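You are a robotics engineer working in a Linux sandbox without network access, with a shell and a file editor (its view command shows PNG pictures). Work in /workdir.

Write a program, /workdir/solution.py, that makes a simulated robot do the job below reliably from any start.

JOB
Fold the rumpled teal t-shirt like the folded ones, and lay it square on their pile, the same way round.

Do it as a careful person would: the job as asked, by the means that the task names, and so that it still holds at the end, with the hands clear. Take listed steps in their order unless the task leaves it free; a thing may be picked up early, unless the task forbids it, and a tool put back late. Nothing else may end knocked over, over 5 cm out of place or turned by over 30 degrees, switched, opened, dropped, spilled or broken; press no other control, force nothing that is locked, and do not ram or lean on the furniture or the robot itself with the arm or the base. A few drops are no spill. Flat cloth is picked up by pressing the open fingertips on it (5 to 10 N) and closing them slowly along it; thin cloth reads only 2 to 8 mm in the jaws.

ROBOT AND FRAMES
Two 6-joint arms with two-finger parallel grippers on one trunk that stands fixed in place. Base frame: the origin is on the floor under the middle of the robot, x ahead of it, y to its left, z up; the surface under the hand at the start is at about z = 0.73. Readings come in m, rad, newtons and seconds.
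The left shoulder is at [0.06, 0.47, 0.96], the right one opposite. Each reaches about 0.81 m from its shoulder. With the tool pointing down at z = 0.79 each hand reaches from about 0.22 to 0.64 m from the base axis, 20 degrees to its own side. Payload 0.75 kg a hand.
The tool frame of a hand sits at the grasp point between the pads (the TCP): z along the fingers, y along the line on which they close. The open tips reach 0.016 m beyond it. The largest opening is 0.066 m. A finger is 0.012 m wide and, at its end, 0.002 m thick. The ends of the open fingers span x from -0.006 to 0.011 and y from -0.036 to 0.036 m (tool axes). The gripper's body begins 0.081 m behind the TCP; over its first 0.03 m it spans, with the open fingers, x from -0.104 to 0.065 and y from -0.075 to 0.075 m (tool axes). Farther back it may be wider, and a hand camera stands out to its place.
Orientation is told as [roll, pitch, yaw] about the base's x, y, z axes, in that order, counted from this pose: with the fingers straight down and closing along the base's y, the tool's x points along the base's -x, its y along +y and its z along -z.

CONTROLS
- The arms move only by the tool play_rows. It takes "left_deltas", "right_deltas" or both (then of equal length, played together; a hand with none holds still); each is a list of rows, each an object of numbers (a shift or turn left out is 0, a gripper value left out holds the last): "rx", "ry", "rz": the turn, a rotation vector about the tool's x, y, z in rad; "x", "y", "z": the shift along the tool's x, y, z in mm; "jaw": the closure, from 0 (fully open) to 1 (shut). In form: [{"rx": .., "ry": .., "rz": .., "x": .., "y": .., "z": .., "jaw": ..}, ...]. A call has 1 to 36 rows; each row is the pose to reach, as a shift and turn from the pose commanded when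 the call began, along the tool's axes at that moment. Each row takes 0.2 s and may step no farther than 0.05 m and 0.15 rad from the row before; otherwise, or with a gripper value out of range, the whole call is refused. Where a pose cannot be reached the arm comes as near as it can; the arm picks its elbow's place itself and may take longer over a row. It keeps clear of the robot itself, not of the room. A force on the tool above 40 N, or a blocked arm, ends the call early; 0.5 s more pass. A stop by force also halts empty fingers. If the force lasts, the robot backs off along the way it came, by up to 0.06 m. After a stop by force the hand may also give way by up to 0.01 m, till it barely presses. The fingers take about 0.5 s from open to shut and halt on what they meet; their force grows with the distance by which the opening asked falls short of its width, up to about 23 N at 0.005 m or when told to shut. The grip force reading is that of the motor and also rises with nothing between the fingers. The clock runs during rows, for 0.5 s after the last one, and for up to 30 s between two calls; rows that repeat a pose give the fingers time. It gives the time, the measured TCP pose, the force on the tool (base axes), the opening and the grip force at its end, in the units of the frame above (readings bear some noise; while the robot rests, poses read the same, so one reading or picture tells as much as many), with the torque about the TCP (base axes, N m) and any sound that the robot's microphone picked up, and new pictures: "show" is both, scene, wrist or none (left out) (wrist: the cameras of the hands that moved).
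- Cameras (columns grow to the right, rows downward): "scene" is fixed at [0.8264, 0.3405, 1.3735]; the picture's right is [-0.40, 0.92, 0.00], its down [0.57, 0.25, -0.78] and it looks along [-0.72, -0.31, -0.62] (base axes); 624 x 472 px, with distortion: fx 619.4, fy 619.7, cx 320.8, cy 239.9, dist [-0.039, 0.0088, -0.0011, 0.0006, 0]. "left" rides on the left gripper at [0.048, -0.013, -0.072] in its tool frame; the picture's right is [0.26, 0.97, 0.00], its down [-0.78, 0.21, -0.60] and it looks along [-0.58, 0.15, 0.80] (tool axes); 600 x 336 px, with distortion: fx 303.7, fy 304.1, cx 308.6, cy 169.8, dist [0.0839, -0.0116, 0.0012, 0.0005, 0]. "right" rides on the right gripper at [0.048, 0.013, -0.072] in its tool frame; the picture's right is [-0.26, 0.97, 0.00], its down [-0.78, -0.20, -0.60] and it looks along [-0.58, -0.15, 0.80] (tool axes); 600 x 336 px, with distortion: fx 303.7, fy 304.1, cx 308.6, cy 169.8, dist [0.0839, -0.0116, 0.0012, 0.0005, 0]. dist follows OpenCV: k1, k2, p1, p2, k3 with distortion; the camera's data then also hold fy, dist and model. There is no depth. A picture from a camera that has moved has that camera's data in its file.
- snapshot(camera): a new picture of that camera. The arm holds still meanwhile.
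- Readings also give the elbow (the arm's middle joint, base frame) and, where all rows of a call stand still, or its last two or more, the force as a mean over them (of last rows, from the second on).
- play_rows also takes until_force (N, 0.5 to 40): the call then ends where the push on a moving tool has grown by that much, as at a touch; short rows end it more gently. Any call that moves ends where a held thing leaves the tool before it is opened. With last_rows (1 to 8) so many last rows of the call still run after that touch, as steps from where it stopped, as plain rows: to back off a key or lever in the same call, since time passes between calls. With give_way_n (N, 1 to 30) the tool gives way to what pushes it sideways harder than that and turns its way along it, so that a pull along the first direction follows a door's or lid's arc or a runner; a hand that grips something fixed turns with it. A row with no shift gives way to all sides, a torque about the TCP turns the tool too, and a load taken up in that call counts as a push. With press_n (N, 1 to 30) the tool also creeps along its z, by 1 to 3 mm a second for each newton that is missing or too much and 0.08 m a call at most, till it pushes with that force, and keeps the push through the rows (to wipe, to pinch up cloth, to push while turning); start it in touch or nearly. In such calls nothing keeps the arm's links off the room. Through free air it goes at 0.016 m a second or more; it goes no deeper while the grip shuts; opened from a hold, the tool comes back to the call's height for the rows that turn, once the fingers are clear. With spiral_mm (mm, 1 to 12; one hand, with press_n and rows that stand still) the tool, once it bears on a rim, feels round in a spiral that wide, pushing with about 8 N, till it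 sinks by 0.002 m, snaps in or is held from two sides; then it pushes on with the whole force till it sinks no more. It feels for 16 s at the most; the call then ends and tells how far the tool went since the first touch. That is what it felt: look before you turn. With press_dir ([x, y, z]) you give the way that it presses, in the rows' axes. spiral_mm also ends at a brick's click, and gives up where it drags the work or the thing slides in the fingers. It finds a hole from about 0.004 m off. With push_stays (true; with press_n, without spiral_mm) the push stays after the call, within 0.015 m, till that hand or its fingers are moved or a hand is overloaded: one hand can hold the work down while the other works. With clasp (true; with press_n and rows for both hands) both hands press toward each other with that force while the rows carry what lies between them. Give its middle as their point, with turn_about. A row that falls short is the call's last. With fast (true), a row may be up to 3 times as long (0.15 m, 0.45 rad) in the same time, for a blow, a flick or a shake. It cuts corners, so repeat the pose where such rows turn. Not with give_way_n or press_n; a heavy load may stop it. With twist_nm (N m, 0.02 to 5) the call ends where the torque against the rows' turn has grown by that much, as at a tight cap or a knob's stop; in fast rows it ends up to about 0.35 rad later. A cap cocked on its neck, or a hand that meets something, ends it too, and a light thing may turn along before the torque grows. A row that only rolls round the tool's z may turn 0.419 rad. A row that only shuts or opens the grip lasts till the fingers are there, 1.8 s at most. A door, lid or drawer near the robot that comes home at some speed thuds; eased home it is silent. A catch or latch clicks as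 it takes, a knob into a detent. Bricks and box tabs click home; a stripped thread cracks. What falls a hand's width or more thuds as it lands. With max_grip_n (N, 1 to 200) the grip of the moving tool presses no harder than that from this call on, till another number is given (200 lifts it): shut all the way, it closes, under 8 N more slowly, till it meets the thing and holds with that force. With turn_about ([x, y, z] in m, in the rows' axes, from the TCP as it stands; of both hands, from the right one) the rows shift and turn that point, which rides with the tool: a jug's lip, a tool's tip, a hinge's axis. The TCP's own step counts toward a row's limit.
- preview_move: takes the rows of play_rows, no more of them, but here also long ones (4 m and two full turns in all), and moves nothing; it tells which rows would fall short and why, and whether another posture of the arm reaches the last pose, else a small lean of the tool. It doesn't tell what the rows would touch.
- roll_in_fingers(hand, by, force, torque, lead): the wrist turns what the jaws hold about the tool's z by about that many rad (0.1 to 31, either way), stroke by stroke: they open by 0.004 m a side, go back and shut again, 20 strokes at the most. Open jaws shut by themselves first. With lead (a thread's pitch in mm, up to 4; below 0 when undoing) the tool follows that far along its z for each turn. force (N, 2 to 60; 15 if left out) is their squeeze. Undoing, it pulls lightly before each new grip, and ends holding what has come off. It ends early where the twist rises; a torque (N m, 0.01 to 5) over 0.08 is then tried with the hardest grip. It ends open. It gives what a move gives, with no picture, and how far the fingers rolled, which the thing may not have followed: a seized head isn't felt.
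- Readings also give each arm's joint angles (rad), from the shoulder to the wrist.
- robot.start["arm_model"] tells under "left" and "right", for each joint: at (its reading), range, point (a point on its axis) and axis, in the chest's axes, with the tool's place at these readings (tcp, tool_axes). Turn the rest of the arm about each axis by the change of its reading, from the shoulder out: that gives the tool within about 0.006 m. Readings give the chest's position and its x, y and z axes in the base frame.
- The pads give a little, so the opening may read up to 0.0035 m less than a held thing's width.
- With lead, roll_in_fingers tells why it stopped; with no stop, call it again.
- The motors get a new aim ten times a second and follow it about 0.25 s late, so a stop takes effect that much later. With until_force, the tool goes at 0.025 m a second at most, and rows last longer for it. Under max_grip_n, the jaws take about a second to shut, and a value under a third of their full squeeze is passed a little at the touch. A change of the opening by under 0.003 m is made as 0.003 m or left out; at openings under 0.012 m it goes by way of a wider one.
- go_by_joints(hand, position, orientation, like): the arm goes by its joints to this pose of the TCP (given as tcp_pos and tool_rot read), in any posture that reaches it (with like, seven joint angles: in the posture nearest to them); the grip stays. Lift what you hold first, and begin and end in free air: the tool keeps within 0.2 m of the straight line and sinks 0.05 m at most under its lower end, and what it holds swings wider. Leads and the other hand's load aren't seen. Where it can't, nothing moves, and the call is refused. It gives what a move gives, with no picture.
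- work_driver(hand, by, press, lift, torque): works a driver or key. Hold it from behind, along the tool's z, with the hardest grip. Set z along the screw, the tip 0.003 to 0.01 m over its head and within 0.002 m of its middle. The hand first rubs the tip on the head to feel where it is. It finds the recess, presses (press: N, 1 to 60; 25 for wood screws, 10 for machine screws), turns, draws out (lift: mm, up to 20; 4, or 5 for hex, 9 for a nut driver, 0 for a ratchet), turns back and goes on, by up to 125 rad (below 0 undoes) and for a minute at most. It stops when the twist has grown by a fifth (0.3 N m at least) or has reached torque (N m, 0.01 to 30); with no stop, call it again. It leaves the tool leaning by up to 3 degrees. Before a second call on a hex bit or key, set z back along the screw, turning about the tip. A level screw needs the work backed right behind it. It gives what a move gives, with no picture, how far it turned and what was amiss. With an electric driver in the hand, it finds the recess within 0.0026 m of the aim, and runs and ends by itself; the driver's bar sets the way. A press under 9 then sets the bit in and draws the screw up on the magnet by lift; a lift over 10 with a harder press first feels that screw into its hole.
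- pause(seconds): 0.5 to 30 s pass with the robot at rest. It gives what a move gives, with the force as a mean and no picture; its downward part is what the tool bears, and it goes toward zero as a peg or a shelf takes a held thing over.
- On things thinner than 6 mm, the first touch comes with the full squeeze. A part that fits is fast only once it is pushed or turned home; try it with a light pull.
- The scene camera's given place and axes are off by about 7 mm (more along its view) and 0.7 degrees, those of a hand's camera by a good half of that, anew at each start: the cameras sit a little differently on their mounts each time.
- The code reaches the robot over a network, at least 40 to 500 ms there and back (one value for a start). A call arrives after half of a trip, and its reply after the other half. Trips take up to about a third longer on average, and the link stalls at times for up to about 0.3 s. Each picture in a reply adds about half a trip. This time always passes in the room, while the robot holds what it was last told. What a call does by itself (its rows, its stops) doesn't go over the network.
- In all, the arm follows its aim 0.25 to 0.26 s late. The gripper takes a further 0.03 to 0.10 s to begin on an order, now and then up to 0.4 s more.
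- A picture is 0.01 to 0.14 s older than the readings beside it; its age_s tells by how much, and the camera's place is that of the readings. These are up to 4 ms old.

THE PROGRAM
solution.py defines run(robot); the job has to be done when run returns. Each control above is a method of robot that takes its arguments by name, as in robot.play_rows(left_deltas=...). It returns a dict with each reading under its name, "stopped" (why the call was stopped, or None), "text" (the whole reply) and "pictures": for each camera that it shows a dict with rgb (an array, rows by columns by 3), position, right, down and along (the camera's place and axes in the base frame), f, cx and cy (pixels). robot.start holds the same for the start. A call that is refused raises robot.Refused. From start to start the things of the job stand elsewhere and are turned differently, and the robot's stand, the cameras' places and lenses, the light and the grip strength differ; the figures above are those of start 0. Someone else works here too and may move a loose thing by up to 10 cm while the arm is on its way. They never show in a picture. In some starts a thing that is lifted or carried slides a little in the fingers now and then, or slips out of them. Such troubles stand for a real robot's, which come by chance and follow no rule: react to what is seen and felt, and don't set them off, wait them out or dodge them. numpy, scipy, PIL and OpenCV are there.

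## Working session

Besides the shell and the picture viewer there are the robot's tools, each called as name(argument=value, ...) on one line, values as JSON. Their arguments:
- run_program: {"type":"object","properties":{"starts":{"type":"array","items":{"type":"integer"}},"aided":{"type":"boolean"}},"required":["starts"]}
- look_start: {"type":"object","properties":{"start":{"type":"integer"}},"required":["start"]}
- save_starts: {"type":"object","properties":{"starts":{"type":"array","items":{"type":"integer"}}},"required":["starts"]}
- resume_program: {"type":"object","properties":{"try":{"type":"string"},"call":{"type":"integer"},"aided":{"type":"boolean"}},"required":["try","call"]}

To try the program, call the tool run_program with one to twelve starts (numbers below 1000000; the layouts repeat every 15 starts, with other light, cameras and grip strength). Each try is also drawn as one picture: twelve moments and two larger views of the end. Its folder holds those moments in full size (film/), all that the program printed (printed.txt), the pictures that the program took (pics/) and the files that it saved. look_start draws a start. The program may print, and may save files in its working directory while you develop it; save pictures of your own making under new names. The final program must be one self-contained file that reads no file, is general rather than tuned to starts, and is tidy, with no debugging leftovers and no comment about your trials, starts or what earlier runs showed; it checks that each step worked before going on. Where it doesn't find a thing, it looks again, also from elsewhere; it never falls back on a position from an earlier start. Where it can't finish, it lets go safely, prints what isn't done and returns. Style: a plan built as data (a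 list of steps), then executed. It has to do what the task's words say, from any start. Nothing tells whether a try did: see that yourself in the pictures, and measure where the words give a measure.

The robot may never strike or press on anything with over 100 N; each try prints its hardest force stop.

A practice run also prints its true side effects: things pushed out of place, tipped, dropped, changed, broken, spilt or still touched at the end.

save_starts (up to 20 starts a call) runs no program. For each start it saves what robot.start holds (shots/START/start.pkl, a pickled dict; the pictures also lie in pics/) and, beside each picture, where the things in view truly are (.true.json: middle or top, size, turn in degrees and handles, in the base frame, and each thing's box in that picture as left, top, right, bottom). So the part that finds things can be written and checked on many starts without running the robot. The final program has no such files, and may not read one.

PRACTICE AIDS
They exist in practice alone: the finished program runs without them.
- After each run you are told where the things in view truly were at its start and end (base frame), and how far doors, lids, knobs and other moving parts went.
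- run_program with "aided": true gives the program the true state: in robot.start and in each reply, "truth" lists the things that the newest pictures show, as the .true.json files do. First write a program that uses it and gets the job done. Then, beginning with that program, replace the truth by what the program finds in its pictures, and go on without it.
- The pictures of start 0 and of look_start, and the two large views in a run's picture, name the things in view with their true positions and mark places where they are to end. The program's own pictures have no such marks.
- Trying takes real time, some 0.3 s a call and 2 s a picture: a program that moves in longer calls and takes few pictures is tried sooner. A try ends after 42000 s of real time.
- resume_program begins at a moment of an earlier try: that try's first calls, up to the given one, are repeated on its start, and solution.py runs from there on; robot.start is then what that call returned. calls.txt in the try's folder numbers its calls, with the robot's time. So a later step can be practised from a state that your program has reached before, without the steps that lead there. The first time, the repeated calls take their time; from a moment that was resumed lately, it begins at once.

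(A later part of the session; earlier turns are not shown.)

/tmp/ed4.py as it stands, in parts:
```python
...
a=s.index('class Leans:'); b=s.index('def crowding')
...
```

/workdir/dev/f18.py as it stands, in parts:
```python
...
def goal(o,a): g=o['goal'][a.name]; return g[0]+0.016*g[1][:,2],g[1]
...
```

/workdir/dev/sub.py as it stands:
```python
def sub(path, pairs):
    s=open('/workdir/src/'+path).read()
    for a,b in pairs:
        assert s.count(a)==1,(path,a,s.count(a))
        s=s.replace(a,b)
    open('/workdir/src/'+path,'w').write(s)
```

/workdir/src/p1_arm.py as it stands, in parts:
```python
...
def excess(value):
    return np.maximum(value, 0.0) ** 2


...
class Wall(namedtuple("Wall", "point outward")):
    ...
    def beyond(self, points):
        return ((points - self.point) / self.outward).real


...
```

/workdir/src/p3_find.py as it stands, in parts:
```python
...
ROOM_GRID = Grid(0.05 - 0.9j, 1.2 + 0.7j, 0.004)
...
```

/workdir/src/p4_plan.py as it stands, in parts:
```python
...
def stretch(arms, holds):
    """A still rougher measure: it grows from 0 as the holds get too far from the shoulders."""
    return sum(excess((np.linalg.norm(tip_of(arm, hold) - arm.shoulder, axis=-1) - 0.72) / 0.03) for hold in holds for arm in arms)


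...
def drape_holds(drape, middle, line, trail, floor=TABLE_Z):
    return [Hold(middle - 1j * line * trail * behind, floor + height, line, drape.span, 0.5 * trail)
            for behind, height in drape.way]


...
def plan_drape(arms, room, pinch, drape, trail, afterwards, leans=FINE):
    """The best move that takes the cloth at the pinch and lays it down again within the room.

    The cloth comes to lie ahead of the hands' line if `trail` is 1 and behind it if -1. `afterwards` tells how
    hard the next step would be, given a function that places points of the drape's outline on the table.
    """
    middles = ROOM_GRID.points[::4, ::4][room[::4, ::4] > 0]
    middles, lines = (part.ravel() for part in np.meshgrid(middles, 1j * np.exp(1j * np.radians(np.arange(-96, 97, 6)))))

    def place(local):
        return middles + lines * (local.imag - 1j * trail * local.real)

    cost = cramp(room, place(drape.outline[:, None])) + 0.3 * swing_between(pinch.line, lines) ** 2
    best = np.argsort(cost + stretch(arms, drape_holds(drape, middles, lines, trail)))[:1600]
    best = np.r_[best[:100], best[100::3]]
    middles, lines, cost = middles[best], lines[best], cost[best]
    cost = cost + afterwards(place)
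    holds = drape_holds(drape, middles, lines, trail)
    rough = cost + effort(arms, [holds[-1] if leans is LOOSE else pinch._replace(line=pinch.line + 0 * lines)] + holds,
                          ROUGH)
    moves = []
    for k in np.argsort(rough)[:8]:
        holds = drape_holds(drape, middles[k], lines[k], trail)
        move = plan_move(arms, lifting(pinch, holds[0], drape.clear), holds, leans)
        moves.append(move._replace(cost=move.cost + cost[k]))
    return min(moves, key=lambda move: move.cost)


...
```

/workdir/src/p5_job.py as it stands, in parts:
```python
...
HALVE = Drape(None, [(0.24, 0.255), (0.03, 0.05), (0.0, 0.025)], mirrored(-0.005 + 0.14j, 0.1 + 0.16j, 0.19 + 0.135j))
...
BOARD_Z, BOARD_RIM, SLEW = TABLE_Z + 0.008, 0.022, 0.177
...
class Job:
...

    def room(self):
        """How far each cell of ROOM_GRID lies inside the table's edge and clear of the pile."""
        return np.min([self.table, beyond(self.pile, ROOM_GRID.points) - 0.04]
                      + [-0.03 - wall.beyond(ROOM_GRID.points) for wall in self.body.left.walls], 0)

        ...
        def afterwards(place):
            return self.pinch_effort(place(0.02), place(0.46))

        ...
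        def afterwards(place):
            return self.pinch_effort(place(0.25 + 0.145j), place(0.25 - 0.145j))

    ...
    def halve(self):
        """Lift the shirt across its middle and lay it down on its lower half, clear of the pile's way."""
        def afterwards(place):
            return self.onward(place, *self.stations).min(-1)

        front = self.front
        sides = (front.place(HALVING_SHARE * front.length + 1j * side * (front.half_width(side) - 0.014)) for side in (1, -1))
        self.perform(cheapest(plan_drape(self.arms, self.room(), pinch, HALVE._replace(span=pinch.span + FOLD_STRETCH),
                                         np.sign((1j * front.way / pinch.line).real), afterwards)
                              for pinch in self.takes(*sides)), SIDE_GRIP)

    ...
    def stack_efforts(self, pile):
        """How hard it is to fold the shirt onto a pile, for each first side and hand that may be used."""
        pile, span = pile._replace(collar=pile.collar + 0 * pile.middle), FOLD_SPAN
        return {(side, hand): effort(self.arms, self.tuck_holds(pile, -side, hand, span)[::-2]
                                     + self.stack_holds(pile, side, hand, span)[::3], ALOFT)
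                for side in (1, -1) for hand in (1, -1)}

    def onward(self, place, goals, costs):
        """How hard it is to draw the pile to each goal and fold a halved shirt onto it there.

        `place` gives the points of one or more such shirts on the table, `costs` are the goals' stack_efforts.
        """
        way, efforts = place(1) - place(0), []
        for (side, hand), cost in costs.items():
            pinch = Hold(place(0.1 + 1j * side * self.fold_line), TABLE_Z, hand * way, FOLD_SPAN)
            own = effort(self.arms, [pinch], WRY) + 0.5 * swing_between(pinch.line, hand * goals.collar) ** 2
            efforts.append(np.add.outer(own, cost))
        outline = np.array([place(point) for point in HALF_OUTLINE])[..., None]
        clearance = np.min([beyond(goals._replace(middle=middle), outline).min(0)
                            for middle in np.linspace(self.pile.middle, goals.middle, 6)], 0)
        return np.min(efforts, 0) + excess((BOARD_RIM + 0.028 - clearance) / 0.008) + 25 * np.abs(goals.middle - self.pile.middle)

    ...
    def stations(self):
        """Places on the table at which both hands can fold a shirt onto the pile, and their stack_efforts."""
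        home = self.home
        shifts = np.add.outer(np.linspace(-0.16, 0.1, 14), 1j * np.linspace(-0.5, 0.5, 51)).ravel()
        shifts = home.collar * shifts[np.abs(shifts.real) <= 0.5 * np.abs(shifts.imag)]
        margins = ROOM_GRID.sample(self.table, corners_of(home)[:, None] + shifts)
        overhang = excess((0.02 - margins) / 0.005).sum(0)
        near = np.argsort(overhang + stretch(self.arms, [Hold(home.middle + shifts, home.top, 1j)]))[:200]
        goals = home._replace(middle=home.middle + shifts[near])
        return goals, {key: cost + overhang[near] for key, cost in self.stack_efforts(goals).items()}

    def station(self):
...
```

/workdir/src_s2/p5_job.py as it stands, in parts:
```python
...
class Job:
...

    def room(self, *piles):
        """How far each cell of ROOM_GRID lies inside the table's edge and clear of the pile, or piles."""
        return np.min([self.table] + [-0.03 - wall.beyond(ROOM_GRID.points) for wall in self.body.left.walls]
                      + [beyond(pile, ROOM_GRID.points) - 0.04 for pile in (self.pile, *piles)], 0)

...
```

View /workdir/viz/a.png

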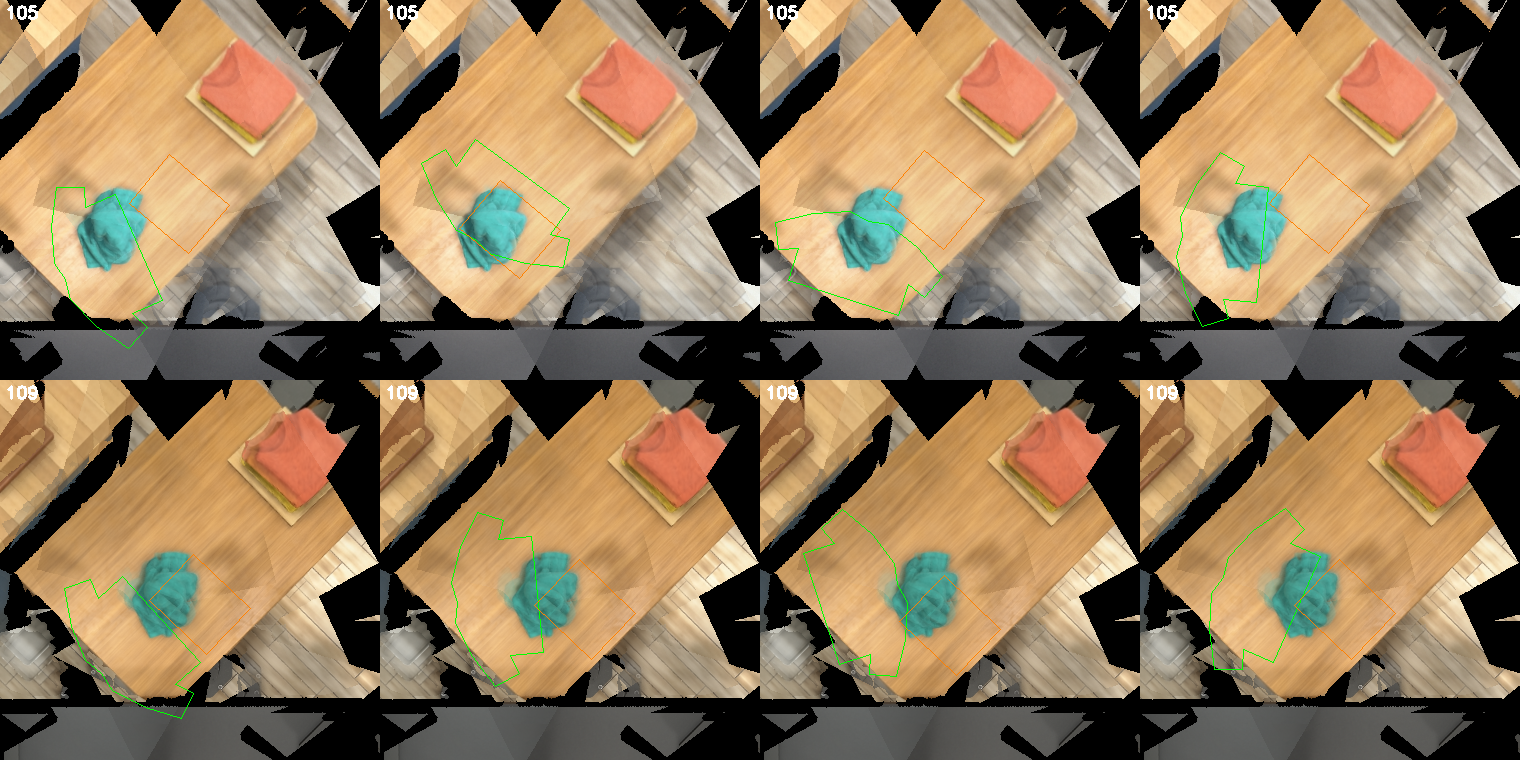

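```bash
cd /workdir; python - <<'EOF'
exec(open('dev/sub.py').read())
sub('p4_plan.py',[('''    best = np.argsort(cost + stretch(arms, drape_holds(drape, middles, lines, trail)))[:1600]
    best = np.r_[best[:100], best[100::3]]
    middles, lines, cost = middles[best], lines[best], cost[best]
    cost = cost + afterwards(place)
''','''    far = stretch(arms, drape_holds(drape, middles, lines, trail))
    best = np.argsort(cost + far)[:3000]
    middles, lines, cost, far = middles[best], lines[best], cost[best], far[best]
    cost = cost + afterwards(place)
    best = np.argsort(cost + far)[:500]
    middles, lines, cost = middles[best], lines[best], cost[best]
''')])
sub('p5_job.py',[
('''    def room(self):
        """How far each cell of ROOM_GRID lies inside the table's edge and clear of the pile."""
        return np.min([self.table, beyond(self.pile, ROOM_GRID.points) - 0.04]
''','''    def room(self, *piles):
        """How far each cell of ROOM_GRID lies inside the table's edge and clear of the pile, or piles."""
        return np.min([self.table] + [beyond(pile, ROOM_GRID.points) - 0.04 for pile in (self.pile, *piles)]
'''),
('''        front = self.front
        sides =''','''        front, goals = self.front, self.stations[0]
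        room = self.room(*self.lane(goals._replace(middle=goals.middle[0]))) + 0.02
        sides ='''),
("plan_drape(self.arms, self.room(), pinch, HALVE.","plan_drape(self.arms, room, pinch, HALVE."),
('''        clearance = np.min([beyond(goals._replace(middle=middle), outline).min(0)
                            for middle in np.linspace(self.pile.middle, goals.middle, 6)], 0)
        return np.min(efforts, 0) + excess((BOARD_RIM + 0.028 - clearance) / 0.008) + 25''','''        clearance = np.min([beyond(pile, outline).min(0) for pile in self.lane(goals)], 0)
        return np.min(efforts, 0) + excess((BOARD_RIM + 0.025 - clearance) / 0.005) + 25'''),
('''        goals = home._replace(middle=home.middle + shifts[near])
        return goals, {key: cost + overhang[near] for key, cost in self.stack_efforts(goals).items()}
''','''        shifts, overhang = shifts[near], overhang[near]
        costs = {key: cost + overhang for key, cost in self.stack_efforts(home._replace(middle=home.middle + shifts)).items()}
        best = np.argsort(np.min(list(costs.values()), 0) + 250 * np.abs(shifts))[:40]
        return home._replace(middle=home.middle + shifts[best]), {key: cost[best] for key, cost in costs.items()}

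    def lane(self, goal):
        """The places that the pile passes on its way to a goal."""
        return [goal._replace(middle=middle) for middle in np.linspace(self.pile.middle, goal.middle, 6)]
'''),
("fold a shirt onto the pile, and their stack_efforts.","fold a shirt onto the pile, the nearest first, and their stack_efforts."),
])
EOF
cat > dev/g1.sh <<'EOF'
cd /workdir
(OUT=a python dev/g1.py $1 $2 $3 $4 > /tmp/a.txt 2>&1 &  OUT=b python dev/g1.py $5 $6 $7 $8 > /tmp/b.txt 2>&1; wait); cat /tmp/a.txt /tmp/b.txt | grep -v "^   BAD" | cut -c1-200; python -c "
import cv2,numpy as np
cv2.imwrite('/workdir/viz/a.png',np.vstack([cv2.imread('/workdir/viz/a.png'),cv2.imread('/workdir/viz/b.png')]))"
EOF
bash dev/g1.sh 105 109 112 106 107 108 110 115
```

```text
105 eff 2.2  5.5 (4s)  3.1 (7s)  87.8 (17s)  station (-0.02+0.32j) (0.51-0.05j) clear 0.028  116.5 (2s)   BAD row left 11 [ 0.622 -0.041  0.811] [-0.68  1.23  0.76 -1.78  0.21  0.13] 0.582
  2.6 (1s)  bad 4 t 144
106 eff 0.4  0.8 (4s)  1.1 (5s)  13.1 (14s)  station (-0+0.22j) (0.43-0.14j) clear 0.069  8.9 (1s)   BAD row left 2 [ 0.323 -0.24   0.836] [-1.22  1.22  0.52  0.03  0.48 -0.82] 0.598
  1.7 (1s)  bad 1 t 132
109 eff 1.0  6.2 (4s)  1.6 (6s)  140.5 (14s)  station (-0.1+0.46j) (0.4-0.11j) clear 0.013  34.0 (1s)   BAD row left 0 [0.555 0.135 0.754] [-0.6   1.22  0.52 -0.    1.4  -0.7 ] 0.598
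  3.2 (0s)  bad 15 t 138
112 eff 5.2  10.9 (4s)  1.7 (7s)  139.8 (14s)  station (-0.06+0.44j) (0.41-0.13j) clear 0.014  58.4 (1s)   BAD row left 2 [ 0.535 -0.133  0.838] [-0.94  1.25  0.52  0.41  0.38 -1.32] 0.598
  3.4 (0s)  bad 1 t 138
107 eff 0.1  0.4 (3s)  1.2 (6s)  22.8 (13s)  station (0.06+0.38j) (0.41-0.12j) clear 0.044  5.5 (1s)  4.5 (0s)  bad 0 t 134
108 eff 0.0  0.5 (3s)  1.2 (6s)  19.9 (13s)  station 0.38j (0.41-0.14j) clear 0.057  4.6 (1s)  5.9 (0s)  bad 0 t 136
110 eff 0.2  0.7 (3s)  1.1 (6s)  25.4 (13s)  station (0.04+0.38j) (0.41-0.13j) clear 0.048  5.0 (1s)  5.6 (1s)  bad 0 t 139
115 eff 0.0  0.4 (3s)  1.4 (6s)  14.3 (13s)  station (-0.08+0.26j) (0.41-0.15j) clear 0.059  5.8 (1s)  3.5 (0s)  bad 0 t 135
```

View /workdir/viz/a.png

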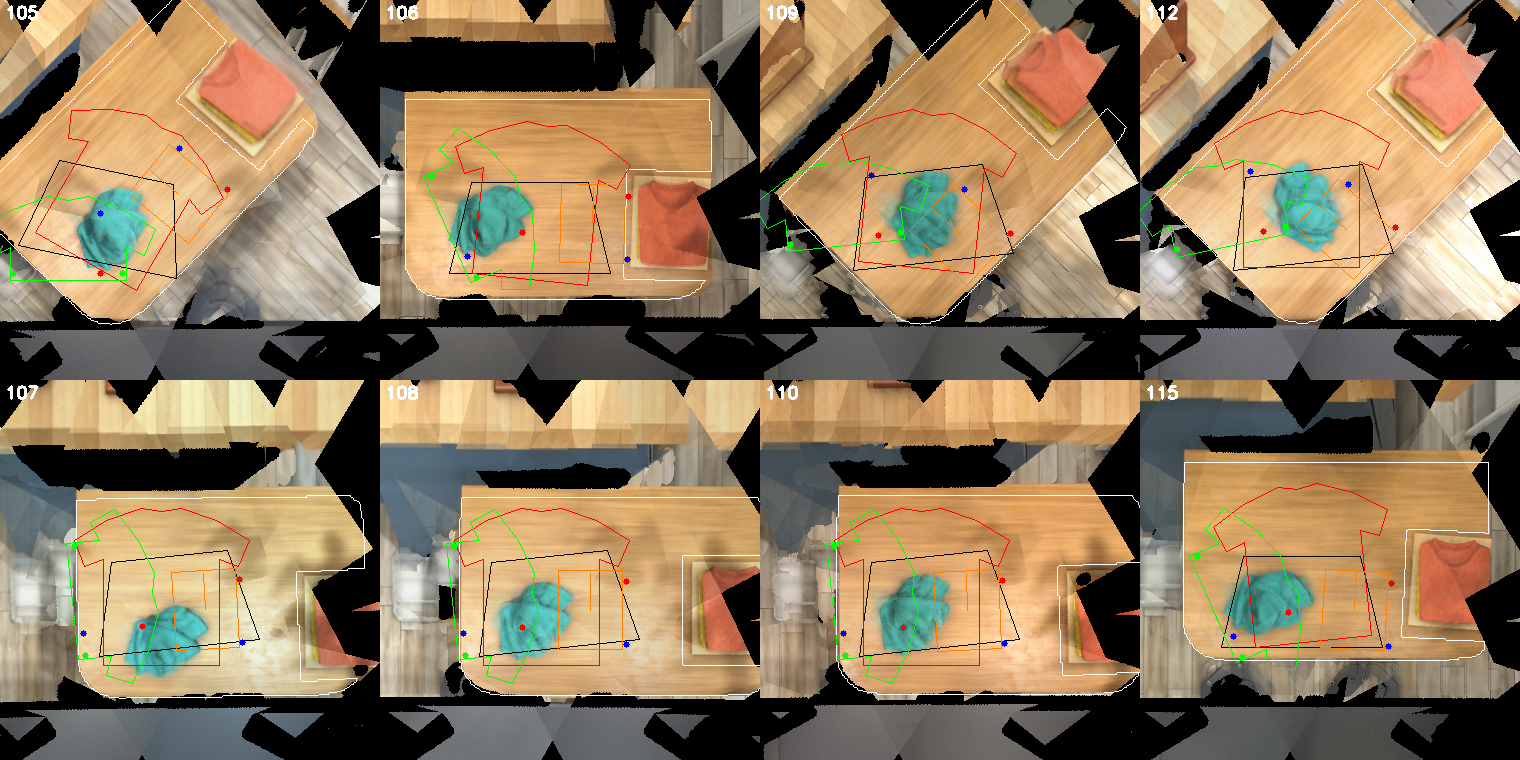

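```bash
cd /workdir; ls; ls src dev | head -150; wc -l src/*.py
```

```text
dev
mont.py
pics
runs
shots
solution.py
src
src_old
src_s1
src_s2
start0
viz
dev:
base0.py
base1.py
c1.py
c2.py
c3.py
cal0.py
cal1.py
cal2.py
chain.py
chain2.py
dry.py
e1.py
e2.py
e3.py
e4.py
e5.py
e6.py
e7.py
err_31.pkl
err_46.pkl
f0.py
f1.py
f10.py
f11.py
f12.py
f13.py
f14.py
f15.py
f16.py
f17.py
f18.py
f19.py
f2.py
f20.py
f3.py
f4.py
f5.py
f6.py
f7.py
f8.py
f9.py
fake.py
fake_truth.py
g1.py
g1.sh
g2.py
g3.py
g4.py
g5.py
mk.sh
sheet.py
sub.py
t1.py
t10.py
t2.py
t3.py
t4.py
t5.py
t6.py
t7.py
t8.py
t9.py
v1.py
v10.py
v2.py
v3.py
v4.py
v5.py
v6.py
v7.py
v8.py
v9.py
vis0.py
why.py
wrap.py
x1.py
x2.py
x3.py
x4.py
x5.py
x6.py
x7.py
x8.py
x9.py
y.py

src:
p1_arm.py
p2_view.py
p3_find.py
p4_plan.py
p5_job.py
  276 src/p1_arm.py
  260 src/p2_view.py
  257 src/p3_find.py
  230 src/p4_plan.py
  563 src/p5_job.py
 1586 total
```

```bash
cd /workdir; sed -n 1,420p src/p5_job.py
```

```text
# ---------------------------------------------------------------- the job

def mirrored(*points):
    return np.r_[points, np.conj(points)]


STRING = Drape(0.0, [(0.5, 0.53), (0.36, 0.39), (0.04, 0.06), (0.0, 0.025)], mirrored(0.02j, 0.25 + 0.07j, 0.48 + 0.03j))
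SHAKE = Drape(0.44, [(0.34, 0.33), (0.29, 0.22), (0.0, 0.025)], mirrored(0.22j, 0.27 + 0.17j))
FLATTEN = Drape(0.29, [(0.16, 0.48), (0.36, 0.47), (0.36, 0.47), (0.33, 0.35), (0.04, 0.05), (0.0, 0.02)],
                mirrored(-0.025 + 0.16j, 0.33 + 0.19j, 0.44 + 0.1j))
# The rows for each leg of FLATTEN: it swings the shirt out beyond the hands' reach before it is drawn flat.
FLING = (2, 2, 1, 9, 2)
HALVE = Drape(None, [(0.24, 0.255), (0.03, 0.05), (0.0, 0.025)], mirrored(-0.005 + 0.14j, 0.1 + 0.16j, 0.19 + 0.135j))
HALF_OUTLINE = mirrored(-0.02, -0.02 + 0.08j, -0.02 + 0.16j, 0.06 + 0.21j, 0.125 + 0.24j, 0.155 + 0.195j, 0.185 + 0.15j, 0.22 + 0.06j, 0.215)
STACK = Drape(None, [(0.28, 0.295), (0.14, 0.15), (0.04, 0.05), (0.0, 0.022)], None, 0.25)
TUCK = Drape(None, STACK.way[1:], None, 0.04)

# How cloth is pinched: the opening, how far below the surface the fingertips are sent, and the least
# that the jaws read when they hold enough layers.
Grip = namedtuple("Grip", "opening depth thickness")
TIP_GRIP, HEM_GRIP = Grip(0.04, -0.001, 0.001), Grip(0.035, 0.004, 0.001)
SIDE_GRIP, FOLD_GRIP = Grip(0.042, 0.006, 0.0024), Grip(0.054, 0.008, 0.0042)

# A fold comes to lie this far beyond the fingertips that held it.
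FOLD_BULGE = 0.026
# The share of its length, from the hem, at which the shirt is halved, and how far from its ends the half is taken.
HALVING_SHARE, END_INSET, FOLD_SPAN = 0.485, 0.022, 0.162
# How far toward the pile's collar the middle between the hands is set down.
STACK_AHEAD = -0.009
# The rounded edges of a shirt on the pile make it look this much smaller all round.
ROUNDING = 0.006
HEM_INSET, FOLD_STRETCH, LONGEST_SPAN, MOST_EFFORT = 0.001, 0.009, 0.5, 60
# A hand that presses down slides away from its shoulder by this share of the way that it is held back.
SPLAY = 0.6
TAUT_FORCE, PULL_FORCE, PUSH_FORCE = 14, 10, 4
# The board under the pile: its top, its rim beside the shirts, and the way over which a slant grows e-fold in a push.
BOARD_Z, BOARD_RIM, SLEW = TABLE_Z + 0.008, 0.022, 0.177
LONGEST_SLIDE = 0.135


def shifted(poses, shift):
    return {arm: Pose(pose.position + shift, pose.axes) for arm, pose in poses.items()}


def parted(poses, shift):
    """The left hand shifted this way and the right hand the other."""
    return {arm: Pose(pose.position + at(arm.side * shift, 0.0), pose.axes) for arm, pose in poses.items()}


def cheapest(moves):
    return min(moves, key=lambda move: move.cost)


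def ring(middle, radius):
    return middle + radius * np.exp(0.25j * np.pi * np.arange(8))


class Job:
    """What the robot knows of the table, and the steps and tests that PLAN is made of."""

    def __init__(self, robot):
        self.body = Body(robot)
        self.arms = self.body.arms
        self.samples = {}
        self.table = self.pile = self.home = self.cloth = self.hem = self.front = self.half = self.package = None
        self.on_pile = self.pile_moved = False
        self.widest = SHAKE.span

    # -------------------------------------------------------- looking

    def travel(self, poses, opening, show=None):
        """Bring hands to these poses through free air; a hand that is not needed, or might meet the other, rests first."""
        gaps = [gap({arm: by_joints(arm, arm.goal, pose, share) for arm, pose in poses.items()}) for share in np.linspace(0, 1, 9)]
        close = min(gaps) < min(0.2, gaps[0], gaps[-1])
        rests = {arm: posture(arm, *OVERVIEWS[-1]) for arm in self.arms if close or arm not in poses}
        rests = {arm: rest for arm, rest in rests.items() if rows_needed(arm.goal, rest) > 0.5}
        stopped = (rests and self.body.move(Way(rests), between=by_joints)
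                   or self.body.move(Way(poses, opening), Way(poses), between=by_joints, show=show))
        if stopped:
            raise Setback(stopped)

    def view_from(self, poses):
        self.travel(poses, JAW_SPAN, "wrist")
        views = self.body.views()
        self.samples.update((view.arm, view) for view in views)
        return views

    def views_from(self, postures):
        return [view for numbers in postures for view in self.view_from({arm: posture(arm, *numbers) for arm in self.arms})]

    def close_views(self, points, z, count, earlier=()):
        arm, views = min(self.arms, key=lambda arm: abs(flat(arm.shoulder) - points.mean())), list(earlier)
        for _ in range(count):
            views += self.view_from({arm: vantage(self.samples[arm], points, z, views)})
        return views

    def survey(self):
        """Calibrate the arms and find the table and the pile; a second round looks from other places."""
        views = []
        for offset in (0, (-0.02, 0.03, -0.01, 0.15, 0.05, -0.05)):
            views += self.views_from(np.add(SURVEY, offset))
            for arm in self.arms:
                mask_fingers(arm, views)
            table = find_table(views) if len(calibrate(self.arms, views)) >= 10 else None
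            near = None if table is None else spot_pile(views, table)
            if near is not None:
                for arm in self.arms:
                    arm.walls = far_edges(table)
                self.measure_pile(near)
                self.table = table
                return
        raise Setback("the table or the pile cannot be made out")

    def measure_pile(self, near):
        """Find the pile close to a point: by its orange shirt, or by the teal one once that covers it."""
        views = []
        for radius in (0.14, 0.19, 0.24):
            views = self.close_views(ring(near, radius), TABLE_Z + 0.06, 2 if views else 3, views)
            pile = self.pile_under_shirt(views) if self.on_pile else find_pile(views, near)
            if pile:
                self.pile = pile
                self.home = self.home if self.pile_moved else pile
                return
        raise Setback("the pile cannot be made out")

    def pile_under_shirt(self, views):
        cloth = Cloth(views, self.cloth.z)
        package = cloth.folded(cloth.z) if cloth.whole else None
        if package is None:
            return None
        slant, offset = package.collar / self.package.collar, self.pile.middle - self.package.middle
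        self.cloth, self.package = cloth, package
        return self.pile._replace(middle=package.middle + slant * offset, collar=slant * self.pile.collar)

    def look(self):
        """Find the shirt and work out how it lies."""
        if self.table is None:
            self.survey()
        self.hem = self.front = self.half = self.package = None
        if self.on_pile:
            self.cloth = Cloth(self.close_views(ring(self.pile.middle, 0.16), self.pile.top, 3), self.pile.top + 0.018)
            self.on_pile = self.cloth.area > 0 and (self.cloth.inside(ring(self.pile.middle, 0.06)) > 0).any()
        if not self.on_pile:
            views = self.views_from(OVERVIEWS)
            self.cloth = Cloth(views)
            if not self.cloth.whole:
                views += self.views_from([numbers for numbers in SURVEY if numbers not in OVERVIEWS])
                self.cloth = Cloth(views)
            if self.cloth.area < 0.008:
                raise Setback("the shirt cannot be found")
            if self.cloth.area < 0.055:
                self.cloth = Cloth(views, TABLE_Z + 0.02)
            elif self.cloth.area < 0.095:
                self.half = Cloth(views, TABLE_Z + 0.01).front(SHIRT_LENGTH / 2 + 0.01)
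            if self.is_pile_home():
                self.hem, self.front = self.cloth.hem(), self.cloth.front(SHIRT_LENGTH)
        self.package = self.cloth.folded(self.cloth.z)

    def room(self, *piles):
        """How far each cell of ROOM_GRID lies inside the table's edge and clear of the pile, or piles."""
        return np.min([self.table] + [beyond(pile, ROOM_GRID.points) - 0.04 for pile in (self.pile, *piles)]
                      + [-0.03 - wall.beyond(ROOM_GRID.points) for wall in self.body.left.walls], 0)

    # -------------------------------------------------------- tests

    @property
    def width(self):
        return self.pile.width + 2 * ROUNDING

    @property
    def length(self):
        return self.pile.length + 2 * ROUNDING

    @property
    def fold_line(self):
        """How far from its middle the shirt's sides are folded."""
        return self.width / 2 - 0.004

    @property
    def pinch_line(self):
        """How far from the pile's middle a pinch still has both fingers on it."""
        return self.pile.width / 2 - FOLD_GRIP.opening / 2 - 0.005

    def is_pile_home(self):
        return abs(self.pile.middle - self.home.middle) < 0.03 and abs(np.angle(self.pile.collar / self.home.collar)) < 0.3

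    def is_at_hand(self):
        return not self.on_pile and self.is_pile_home() and self.pinch_effort(*self.cloth.tips(0.024), LOOSE) < 20

    def shows_hem(self):
        return self.hem is not None

    def lies_face_up(self):
        return self.front is not None

    def is_halved(self):
        half = self.half
        return (half is not None and abs(half.length - self.length) < 0.024 and half.bow < 0.012
                and ((half.cloth.outline - half.neck) / half.way).real.max() < 0.018)

    def is_folded(self):
        package = self.package
        return (package is not None and abs(package.width - self.width) < 0.026 and abs(package.length - self.length) < 0.026
                and beyond(package, self.cloth.outline).max() < 0.017)

    def is_ready_to_stack(self):
        return self.is_halved() and self.station() is None

    def loose_side(self):
        """The side on which the shirt hangs over the pile's edge while its other side is folded under, else 0."""
        emblem, pile = self.cloth.emblem, self.pile
        if self.on_pile and emblem is not None and abs(emblem - pile.middle - pile.collar * (self.length / 2 - NECK_TO_PRINT)) < 0.06:
            rows = emblem + pile.collar * np.linspace(-0.06, 0.1, 17)
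            over = {side: self.cloth.reach(rows, 1j * side * pile.collar) - self.fold_line for side in (1, -1)}
            for side in over:
                if over[side].max() > 0.03 > np.abs(over[-side]).max():
                    return side
        return 0

    def is_stacked(self):
        if not (self.on_pile and self.is_folded()):
            return False
        misses = (corners_of(self.package) - corners_of(self.pile._replace(width=self.width, length=self.length))) / self.pile.collar
        return max(np.abs(misses.real).max(), np.abs(misses.imag).max()) < 0.023

    def is_done(self):
        return self.is_stacked() and self.is_pile_home()

    # -------------------------------------------------------- handling cloth

    def pinch(self, poses, grip):
        """Press the open fingertips on the cloth and close them along it; a hand that gets too little goes deeper."""
        body = self.body
        poses = {arm: Pose(pose.position + 0.008 * abs(pose.axes[2, 0]) * UP, pose.axes) for arm, pose in poses.items()}
        self.travel(shifted(poses, 0.14 * UP), grip.opening)
        if body.move(Way(shifted(poses, 0.035 * UP), rows=4), show="wrist") or not all([arm.settle() for arm in poses]):
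            raise Setback("the hands cannot get at the shirt")
        if not self.on_pile and self.cloth.has_moved(body.views()):
            raise Setback("the shirt has been moved")
        lacking = poses
        for depth in grip.depth + np.array([0.0, 0.004, 0.008]):
            down = {arm: Pose(pose.position + at(SPLAY * (depth + 0.003) * unit(flat(arm.shoulder - pose.position)), -depth), pose.axes)
                    for arm, pose in lacking.items()}
            if body.move(Way(shifted(lacking, 0.008 * UP), grip.opening), Way(down, rows=2), Way(down), Way(down, 0.0)):
                body.move(Way({arm: arm.goal for arm in lacking}, 0.0))
            lacking = {arm: pose for arm, pose in lacking.items() if not grip.thickness <= arm.width < 0.6 * grip.opening}
            if not lacking:
                return
        if not all(0.001 <= arm.width < 0.6 * grip.opening for arm in lacking):
            raise Setback("a pinch came up empty")

    def let_go(self, arms, away=0j):
        """Open the hands where they are, then take them up."""
        poses = {arm: arm.goal for arm in arms}
        if self.body.move(Way(poses, 0.03), Way(shifted(poses, at(away, 0.025)), rows=2), Way(shifted(poses, at(away, 0.14)))):
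            self.body.move(Way({arm: Pose(arm.goal.position + 0.1 * UP, arm.goal.axes) for arm in arms}, 0.03))

    def withdraw(self):
        """Open and raise whichever hand is down at the table."""
        low = [arm for arm in self.arms if arm.pose().position[2] < TABLE_Z + 0.13]
        if low:
            self.let_go(low)

    def pull_taut(self, poses, line, most):
        """Part the hands until the cloth between them pulls; returns how far each went."""
        self.body.move(Way(parted(poses, 0.015 * line), rows=2))
        self.body.move(Way(parted(poses, most * line)), until_force=TAUT_FORCE)
        return np.mean([arm.side * (flat(arm.goal.position - pose.position) / line).real for arm, pose in poses.items()]) * line

    def put_back(self, poses):
        """Go back along a lift that was cut short, and let go where it began."""
        reached = np.argmin([sum(rows_needed(arm.goal, pose) for arm, pose in stop.items()) for stop in poses])
        self.body.move(*map(Way, poses[1:reached][::-1]), Way(shifted(poses[0], 0.02 * UP)))
        self.let_go(poses[0])

    def perform(self, move, grip, spread=0.0, fling=None):
        """Pinch, lift, lay down and let go. While it hangs, the cloth may be spread by up to so much."""
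        if move.cost > MOST_EFFORT:
            raise OutOfReach("the hands cannot do that from here")
        self.pinch(move.poses[0], grip)
        poses, last = move.poses, move.holds[-1]
        stopped = self.body.move(*map(Way, poses[1:move.hang + 1]))
        if stopped:
            self.put_back(poses[:move.hang + 1])
            raise Setback(stopped)
        if spread > 0.03:
            gained = self.pull_taut(poses[move.hang], last.line, spread / 2)
            poses = [parted(stop, gained) for stop in poses]
        if fling:
            stopped = self.body.move(*(Way(stop, rows=rows) for stop, rows in zip(poses[move.hang + 1:], fling)), fast=True)
        else:
            stopped = self.body.move(*map(Way, poses[move.hang + 1:]))
        if stopped:
            self.body.move(Way(poses[-1]))
        self.let_go(poses[0], 0.015 * unit(last.middle - move.holds[-2].middle))

    def pinch_effort(self, first, second, leans=ROUGH):
        return np.min([effort(self.arms, [hold], leans) for hold in pinches(first, second)], 0)

    def takes(self, first, second, leans=FINE):
        """The ways of pinching two points that are not much harder than the easiest."""
        holds = pinches(first, second)
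        efforts = [effort(self.arms, [hold], leans) for hold in holds]
        return [hold for hold, own in zip(holds, efforts) if own < min(efforts) + 4]

    # -------------------------------------------------------- steps with the shirt

    def fetch(self):
        """Drag the shirt by one end to where both hands can take it."""
        if not (self.on_pile or self.is_pile_home()):
            return self.return_pile()
        places = ROOM_GRID.points[::6, ::6][self.room()[::6, ::6] > 0.05]
        tips, floor = ([self.pile.middle] * 2, self.pile.top) if self.on_pile else (self.cloth.tips(0.024), TABLE_Z)
        moves = []
        for tip, other in (tips, tips[::-1]):
            apart = np.abs(other - places)
            costs = (self.pinch_effort(places, places + unit(other - places) * np.clip(apart, 0.3, SHAKE.span))
                     + excess((0.38 - apart) / 0.03) + 5 * np.abs(places - tip))
            for arm in self.arms:
                best = np.argmin(costs + excess((np.abs(places - flat(arm.shoulder)) - 0.64) / 0.02))
                holds = [Hold(tip + share * (places[best] - tip), z, unit(places[best] - tip))
                         for share, z in ((0, floor), (0.1, floor + 0.08), (0.5, floor + 0.12), (1, TABLE_Z + 0.025))]
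                move = plan_move([arm], holds[:2], holds[2:], LOOSE)
                moves.append(move._replace(cost=move.cost + costs[best]))
        self.perform(cheapest(moves), TIP_GRIP)

    def string_out(self):
        """Hang the shirt by one end and lay it out in a line, then by the end that hung lowest."""
        def afterwards(place):
            return self.pinch_effort(place(0.02), place(0.46))

        held = self.cloth.middle
        for again in (False, True):
            if again:
                self.look()
            tip = max(self.cloth.tips(0.018), key=lambda tip: abs(tip - held))
            arm = min(self.arms, key=lambda arm: abs(tip - flat(arm.shoulder)))
            move = cheapest(plan_drape([arm], self.room(), Hold(tip, TABLE_Z, 1j), STRING, trail, afterwards, LOOSE) for trail in (1, -1))
            self.perform(move, TIP_GRIP)
            held = move.holds[-1].middle
        self.widest = LONGEST_SPAN

    def shake_out(self):
        """Lift the shirt by its two furthest tips, pull it taut and lay it down again."""
        def afterwards(place):
            return self.pinch_effort(place(0.25 + 0.145j), place(0.25 - 0.145j))

        tips = self.cloth.tips(0.024)
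        drape = SHAKE._replace(span=max(abs(tips[0] - tips[1]), 0.28))
        move = cheapest(plan_drape(self.arms, self.room(), pinch, drape, 1, afterwards, LOOSE) for pinch in self.takes(*tips, LOOSE))
        self.perform(move, TIP_GRIP, self.widest - drape.span)

    def lay_flat(self):
        """Lift the shirt by the corners of its hem and lay it down with the print on top."""
        def afterwards(place):
            return self.pinch_effort(place(0.2 + 0.145j), place(0.2 - 0.145j))

        way, emblem = unit(self.hem[-1] - self.hem[0]), self.cloth.emblem
        first, last = self.hem[0] + way * (0.014 + 1j * HEM_INSET), self.hem[-1] + way * (-0.014 + 1j * HEM_INSET)
        face_up = emblem is not None and ((emblem - first) / way).imag > 0.18 and self.cloth.reach(emblem, 1j * way) > 0.08
        move = cheapest(plan_drape(self.arms, self.room(), pinch, FLATTEN, np.sign((pinch.line / way).real) * (-1 if face_up else 1),
                                   afterwards) for pinch in self.takes(first, last))
        self.perform(move, HEM_GRIP, fling=FLING)

    def halve(self):
        """Lift the shirt across its middle and lay it down on its lower half, clear of the pile's way."""
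        def afterwards(place):
            return self.onward(place, *self.stations).min(-1)

        front, goals = self.front, self.stations[0]
        room = self.room(*self.lane(goals._replace(middle=goals.middle[0]))) + 0.02
        sides = (front.place(HALVING_SHARE * front.length + 1j * side * (front.half_width(side) - 0.014)) for side in (1, -1))
        self.perform(cheapest(plan_drape(self.arms, room, pinch, HALVE._replace(span=pinch.span + FOLD_STRETCH),
                                         np.sign((1j * front.way / pinch.line).real), afterwards)
                              for pinch in self.takes(*sides)), SIDE_GRIP)

    def stack_holds(self, pile, side, hand, span):
        """The holds with which a halved shirt, taken by the fold line of one side, is laid on a pile.

        `hand` is 1 if the left hand has the collar's end, else -1. The shirt is laid so far to that side
        that the other fold line comes to lie where it can be pinched.
        """
        middle = pile.middle + pile.collar * (STACK_AHEAD + 1j * side * (2 * self.fold_line - self.pinch_line - FOLD_BULGE))
        return drape_holds(STACK._replace(span=span + FOLD_STRETCH), middle, hand * pile.collar, side * hand, pile.top)

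    def tuck_holds(self, pile, side, hand, span, ahead=STACK_AHEAD):
        """The holds with which the side that hangs over a pile's edge is folded under."""
        middle = pile.middle + pile.collar * (ahead + 1j * side * (self.fold_line - FOLD_BULGE - 0.004))
        return drape_holds(TUCK._replace(span=span + FOLD_STRETCH), middle, hand * pile.collar, side * hand, pile.top)

    def stack_efforts(self, pile):
        """How hard it is to fold the shirt onto a pile, for each first side and hand that may be used."""
        pile, span = pile._replace(collar=pile.collar + 0 * pile.middle), FOLD_SPAN
        return {(side, hand): effort(self.arms, self.tuck_holds(pile, -side, hand, span)[::-2]
                                     + self.stack_holds(pile, side, hand, span)[::3], ALOFT)
                for side in (1, -1) for hand in (1, -1)}

    def onward(self, place, goals, costs):
        """How hard it is to draw the pile to each goal and fold a halved shirt onto it there.

        `place` gives the points of one or more such shirts on the table, `costs` are the goals' stack_efforts.
        """
        way, efforts = place(1) - place(0), []
        for (side, hand), cost in costs.items():
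            pinch = Hold(place(0.1 + 1j * side * self.fold_line), TABLE_Z, hand * way, FOLD_SPAN)
            own = effort(self.arms, [pinch], WRY) + 0.5 * swing_between(pinch.line, hand * goals.collar) ** 2
            efforts.append(np.add.outer(own, cost))
        outline = np.array([place(point) for point in HALF_OUTLINE])[..., None]
        clearance = np.min([beyond(pile, outline).min(0) for pile in self.lane(goals)], 0)
        return np.min(efforts, 0) + excess((BOARD_RIM + 0.025 - clearance) / 0.005) + 25 * np.abs(goals.middle - self.pile.middle)

    def stack(self):
        """Lift the halved shirt by one side's fold line and draw it onto the pile, so that this side folds under."""
        half, moves = self.half, []
        for side in (1, -1):
            for hand, pinch in zip((-1, 1), pinches(*half.cloth.ends(half.way, side * self.fold_line, END_INSET))):
                holds = self.stack_holds(self.pile, side, hand, pinch.span)
                move = plan_move(self.arms, lifting(pinch, holds[0], STACK.clear), holds)
```

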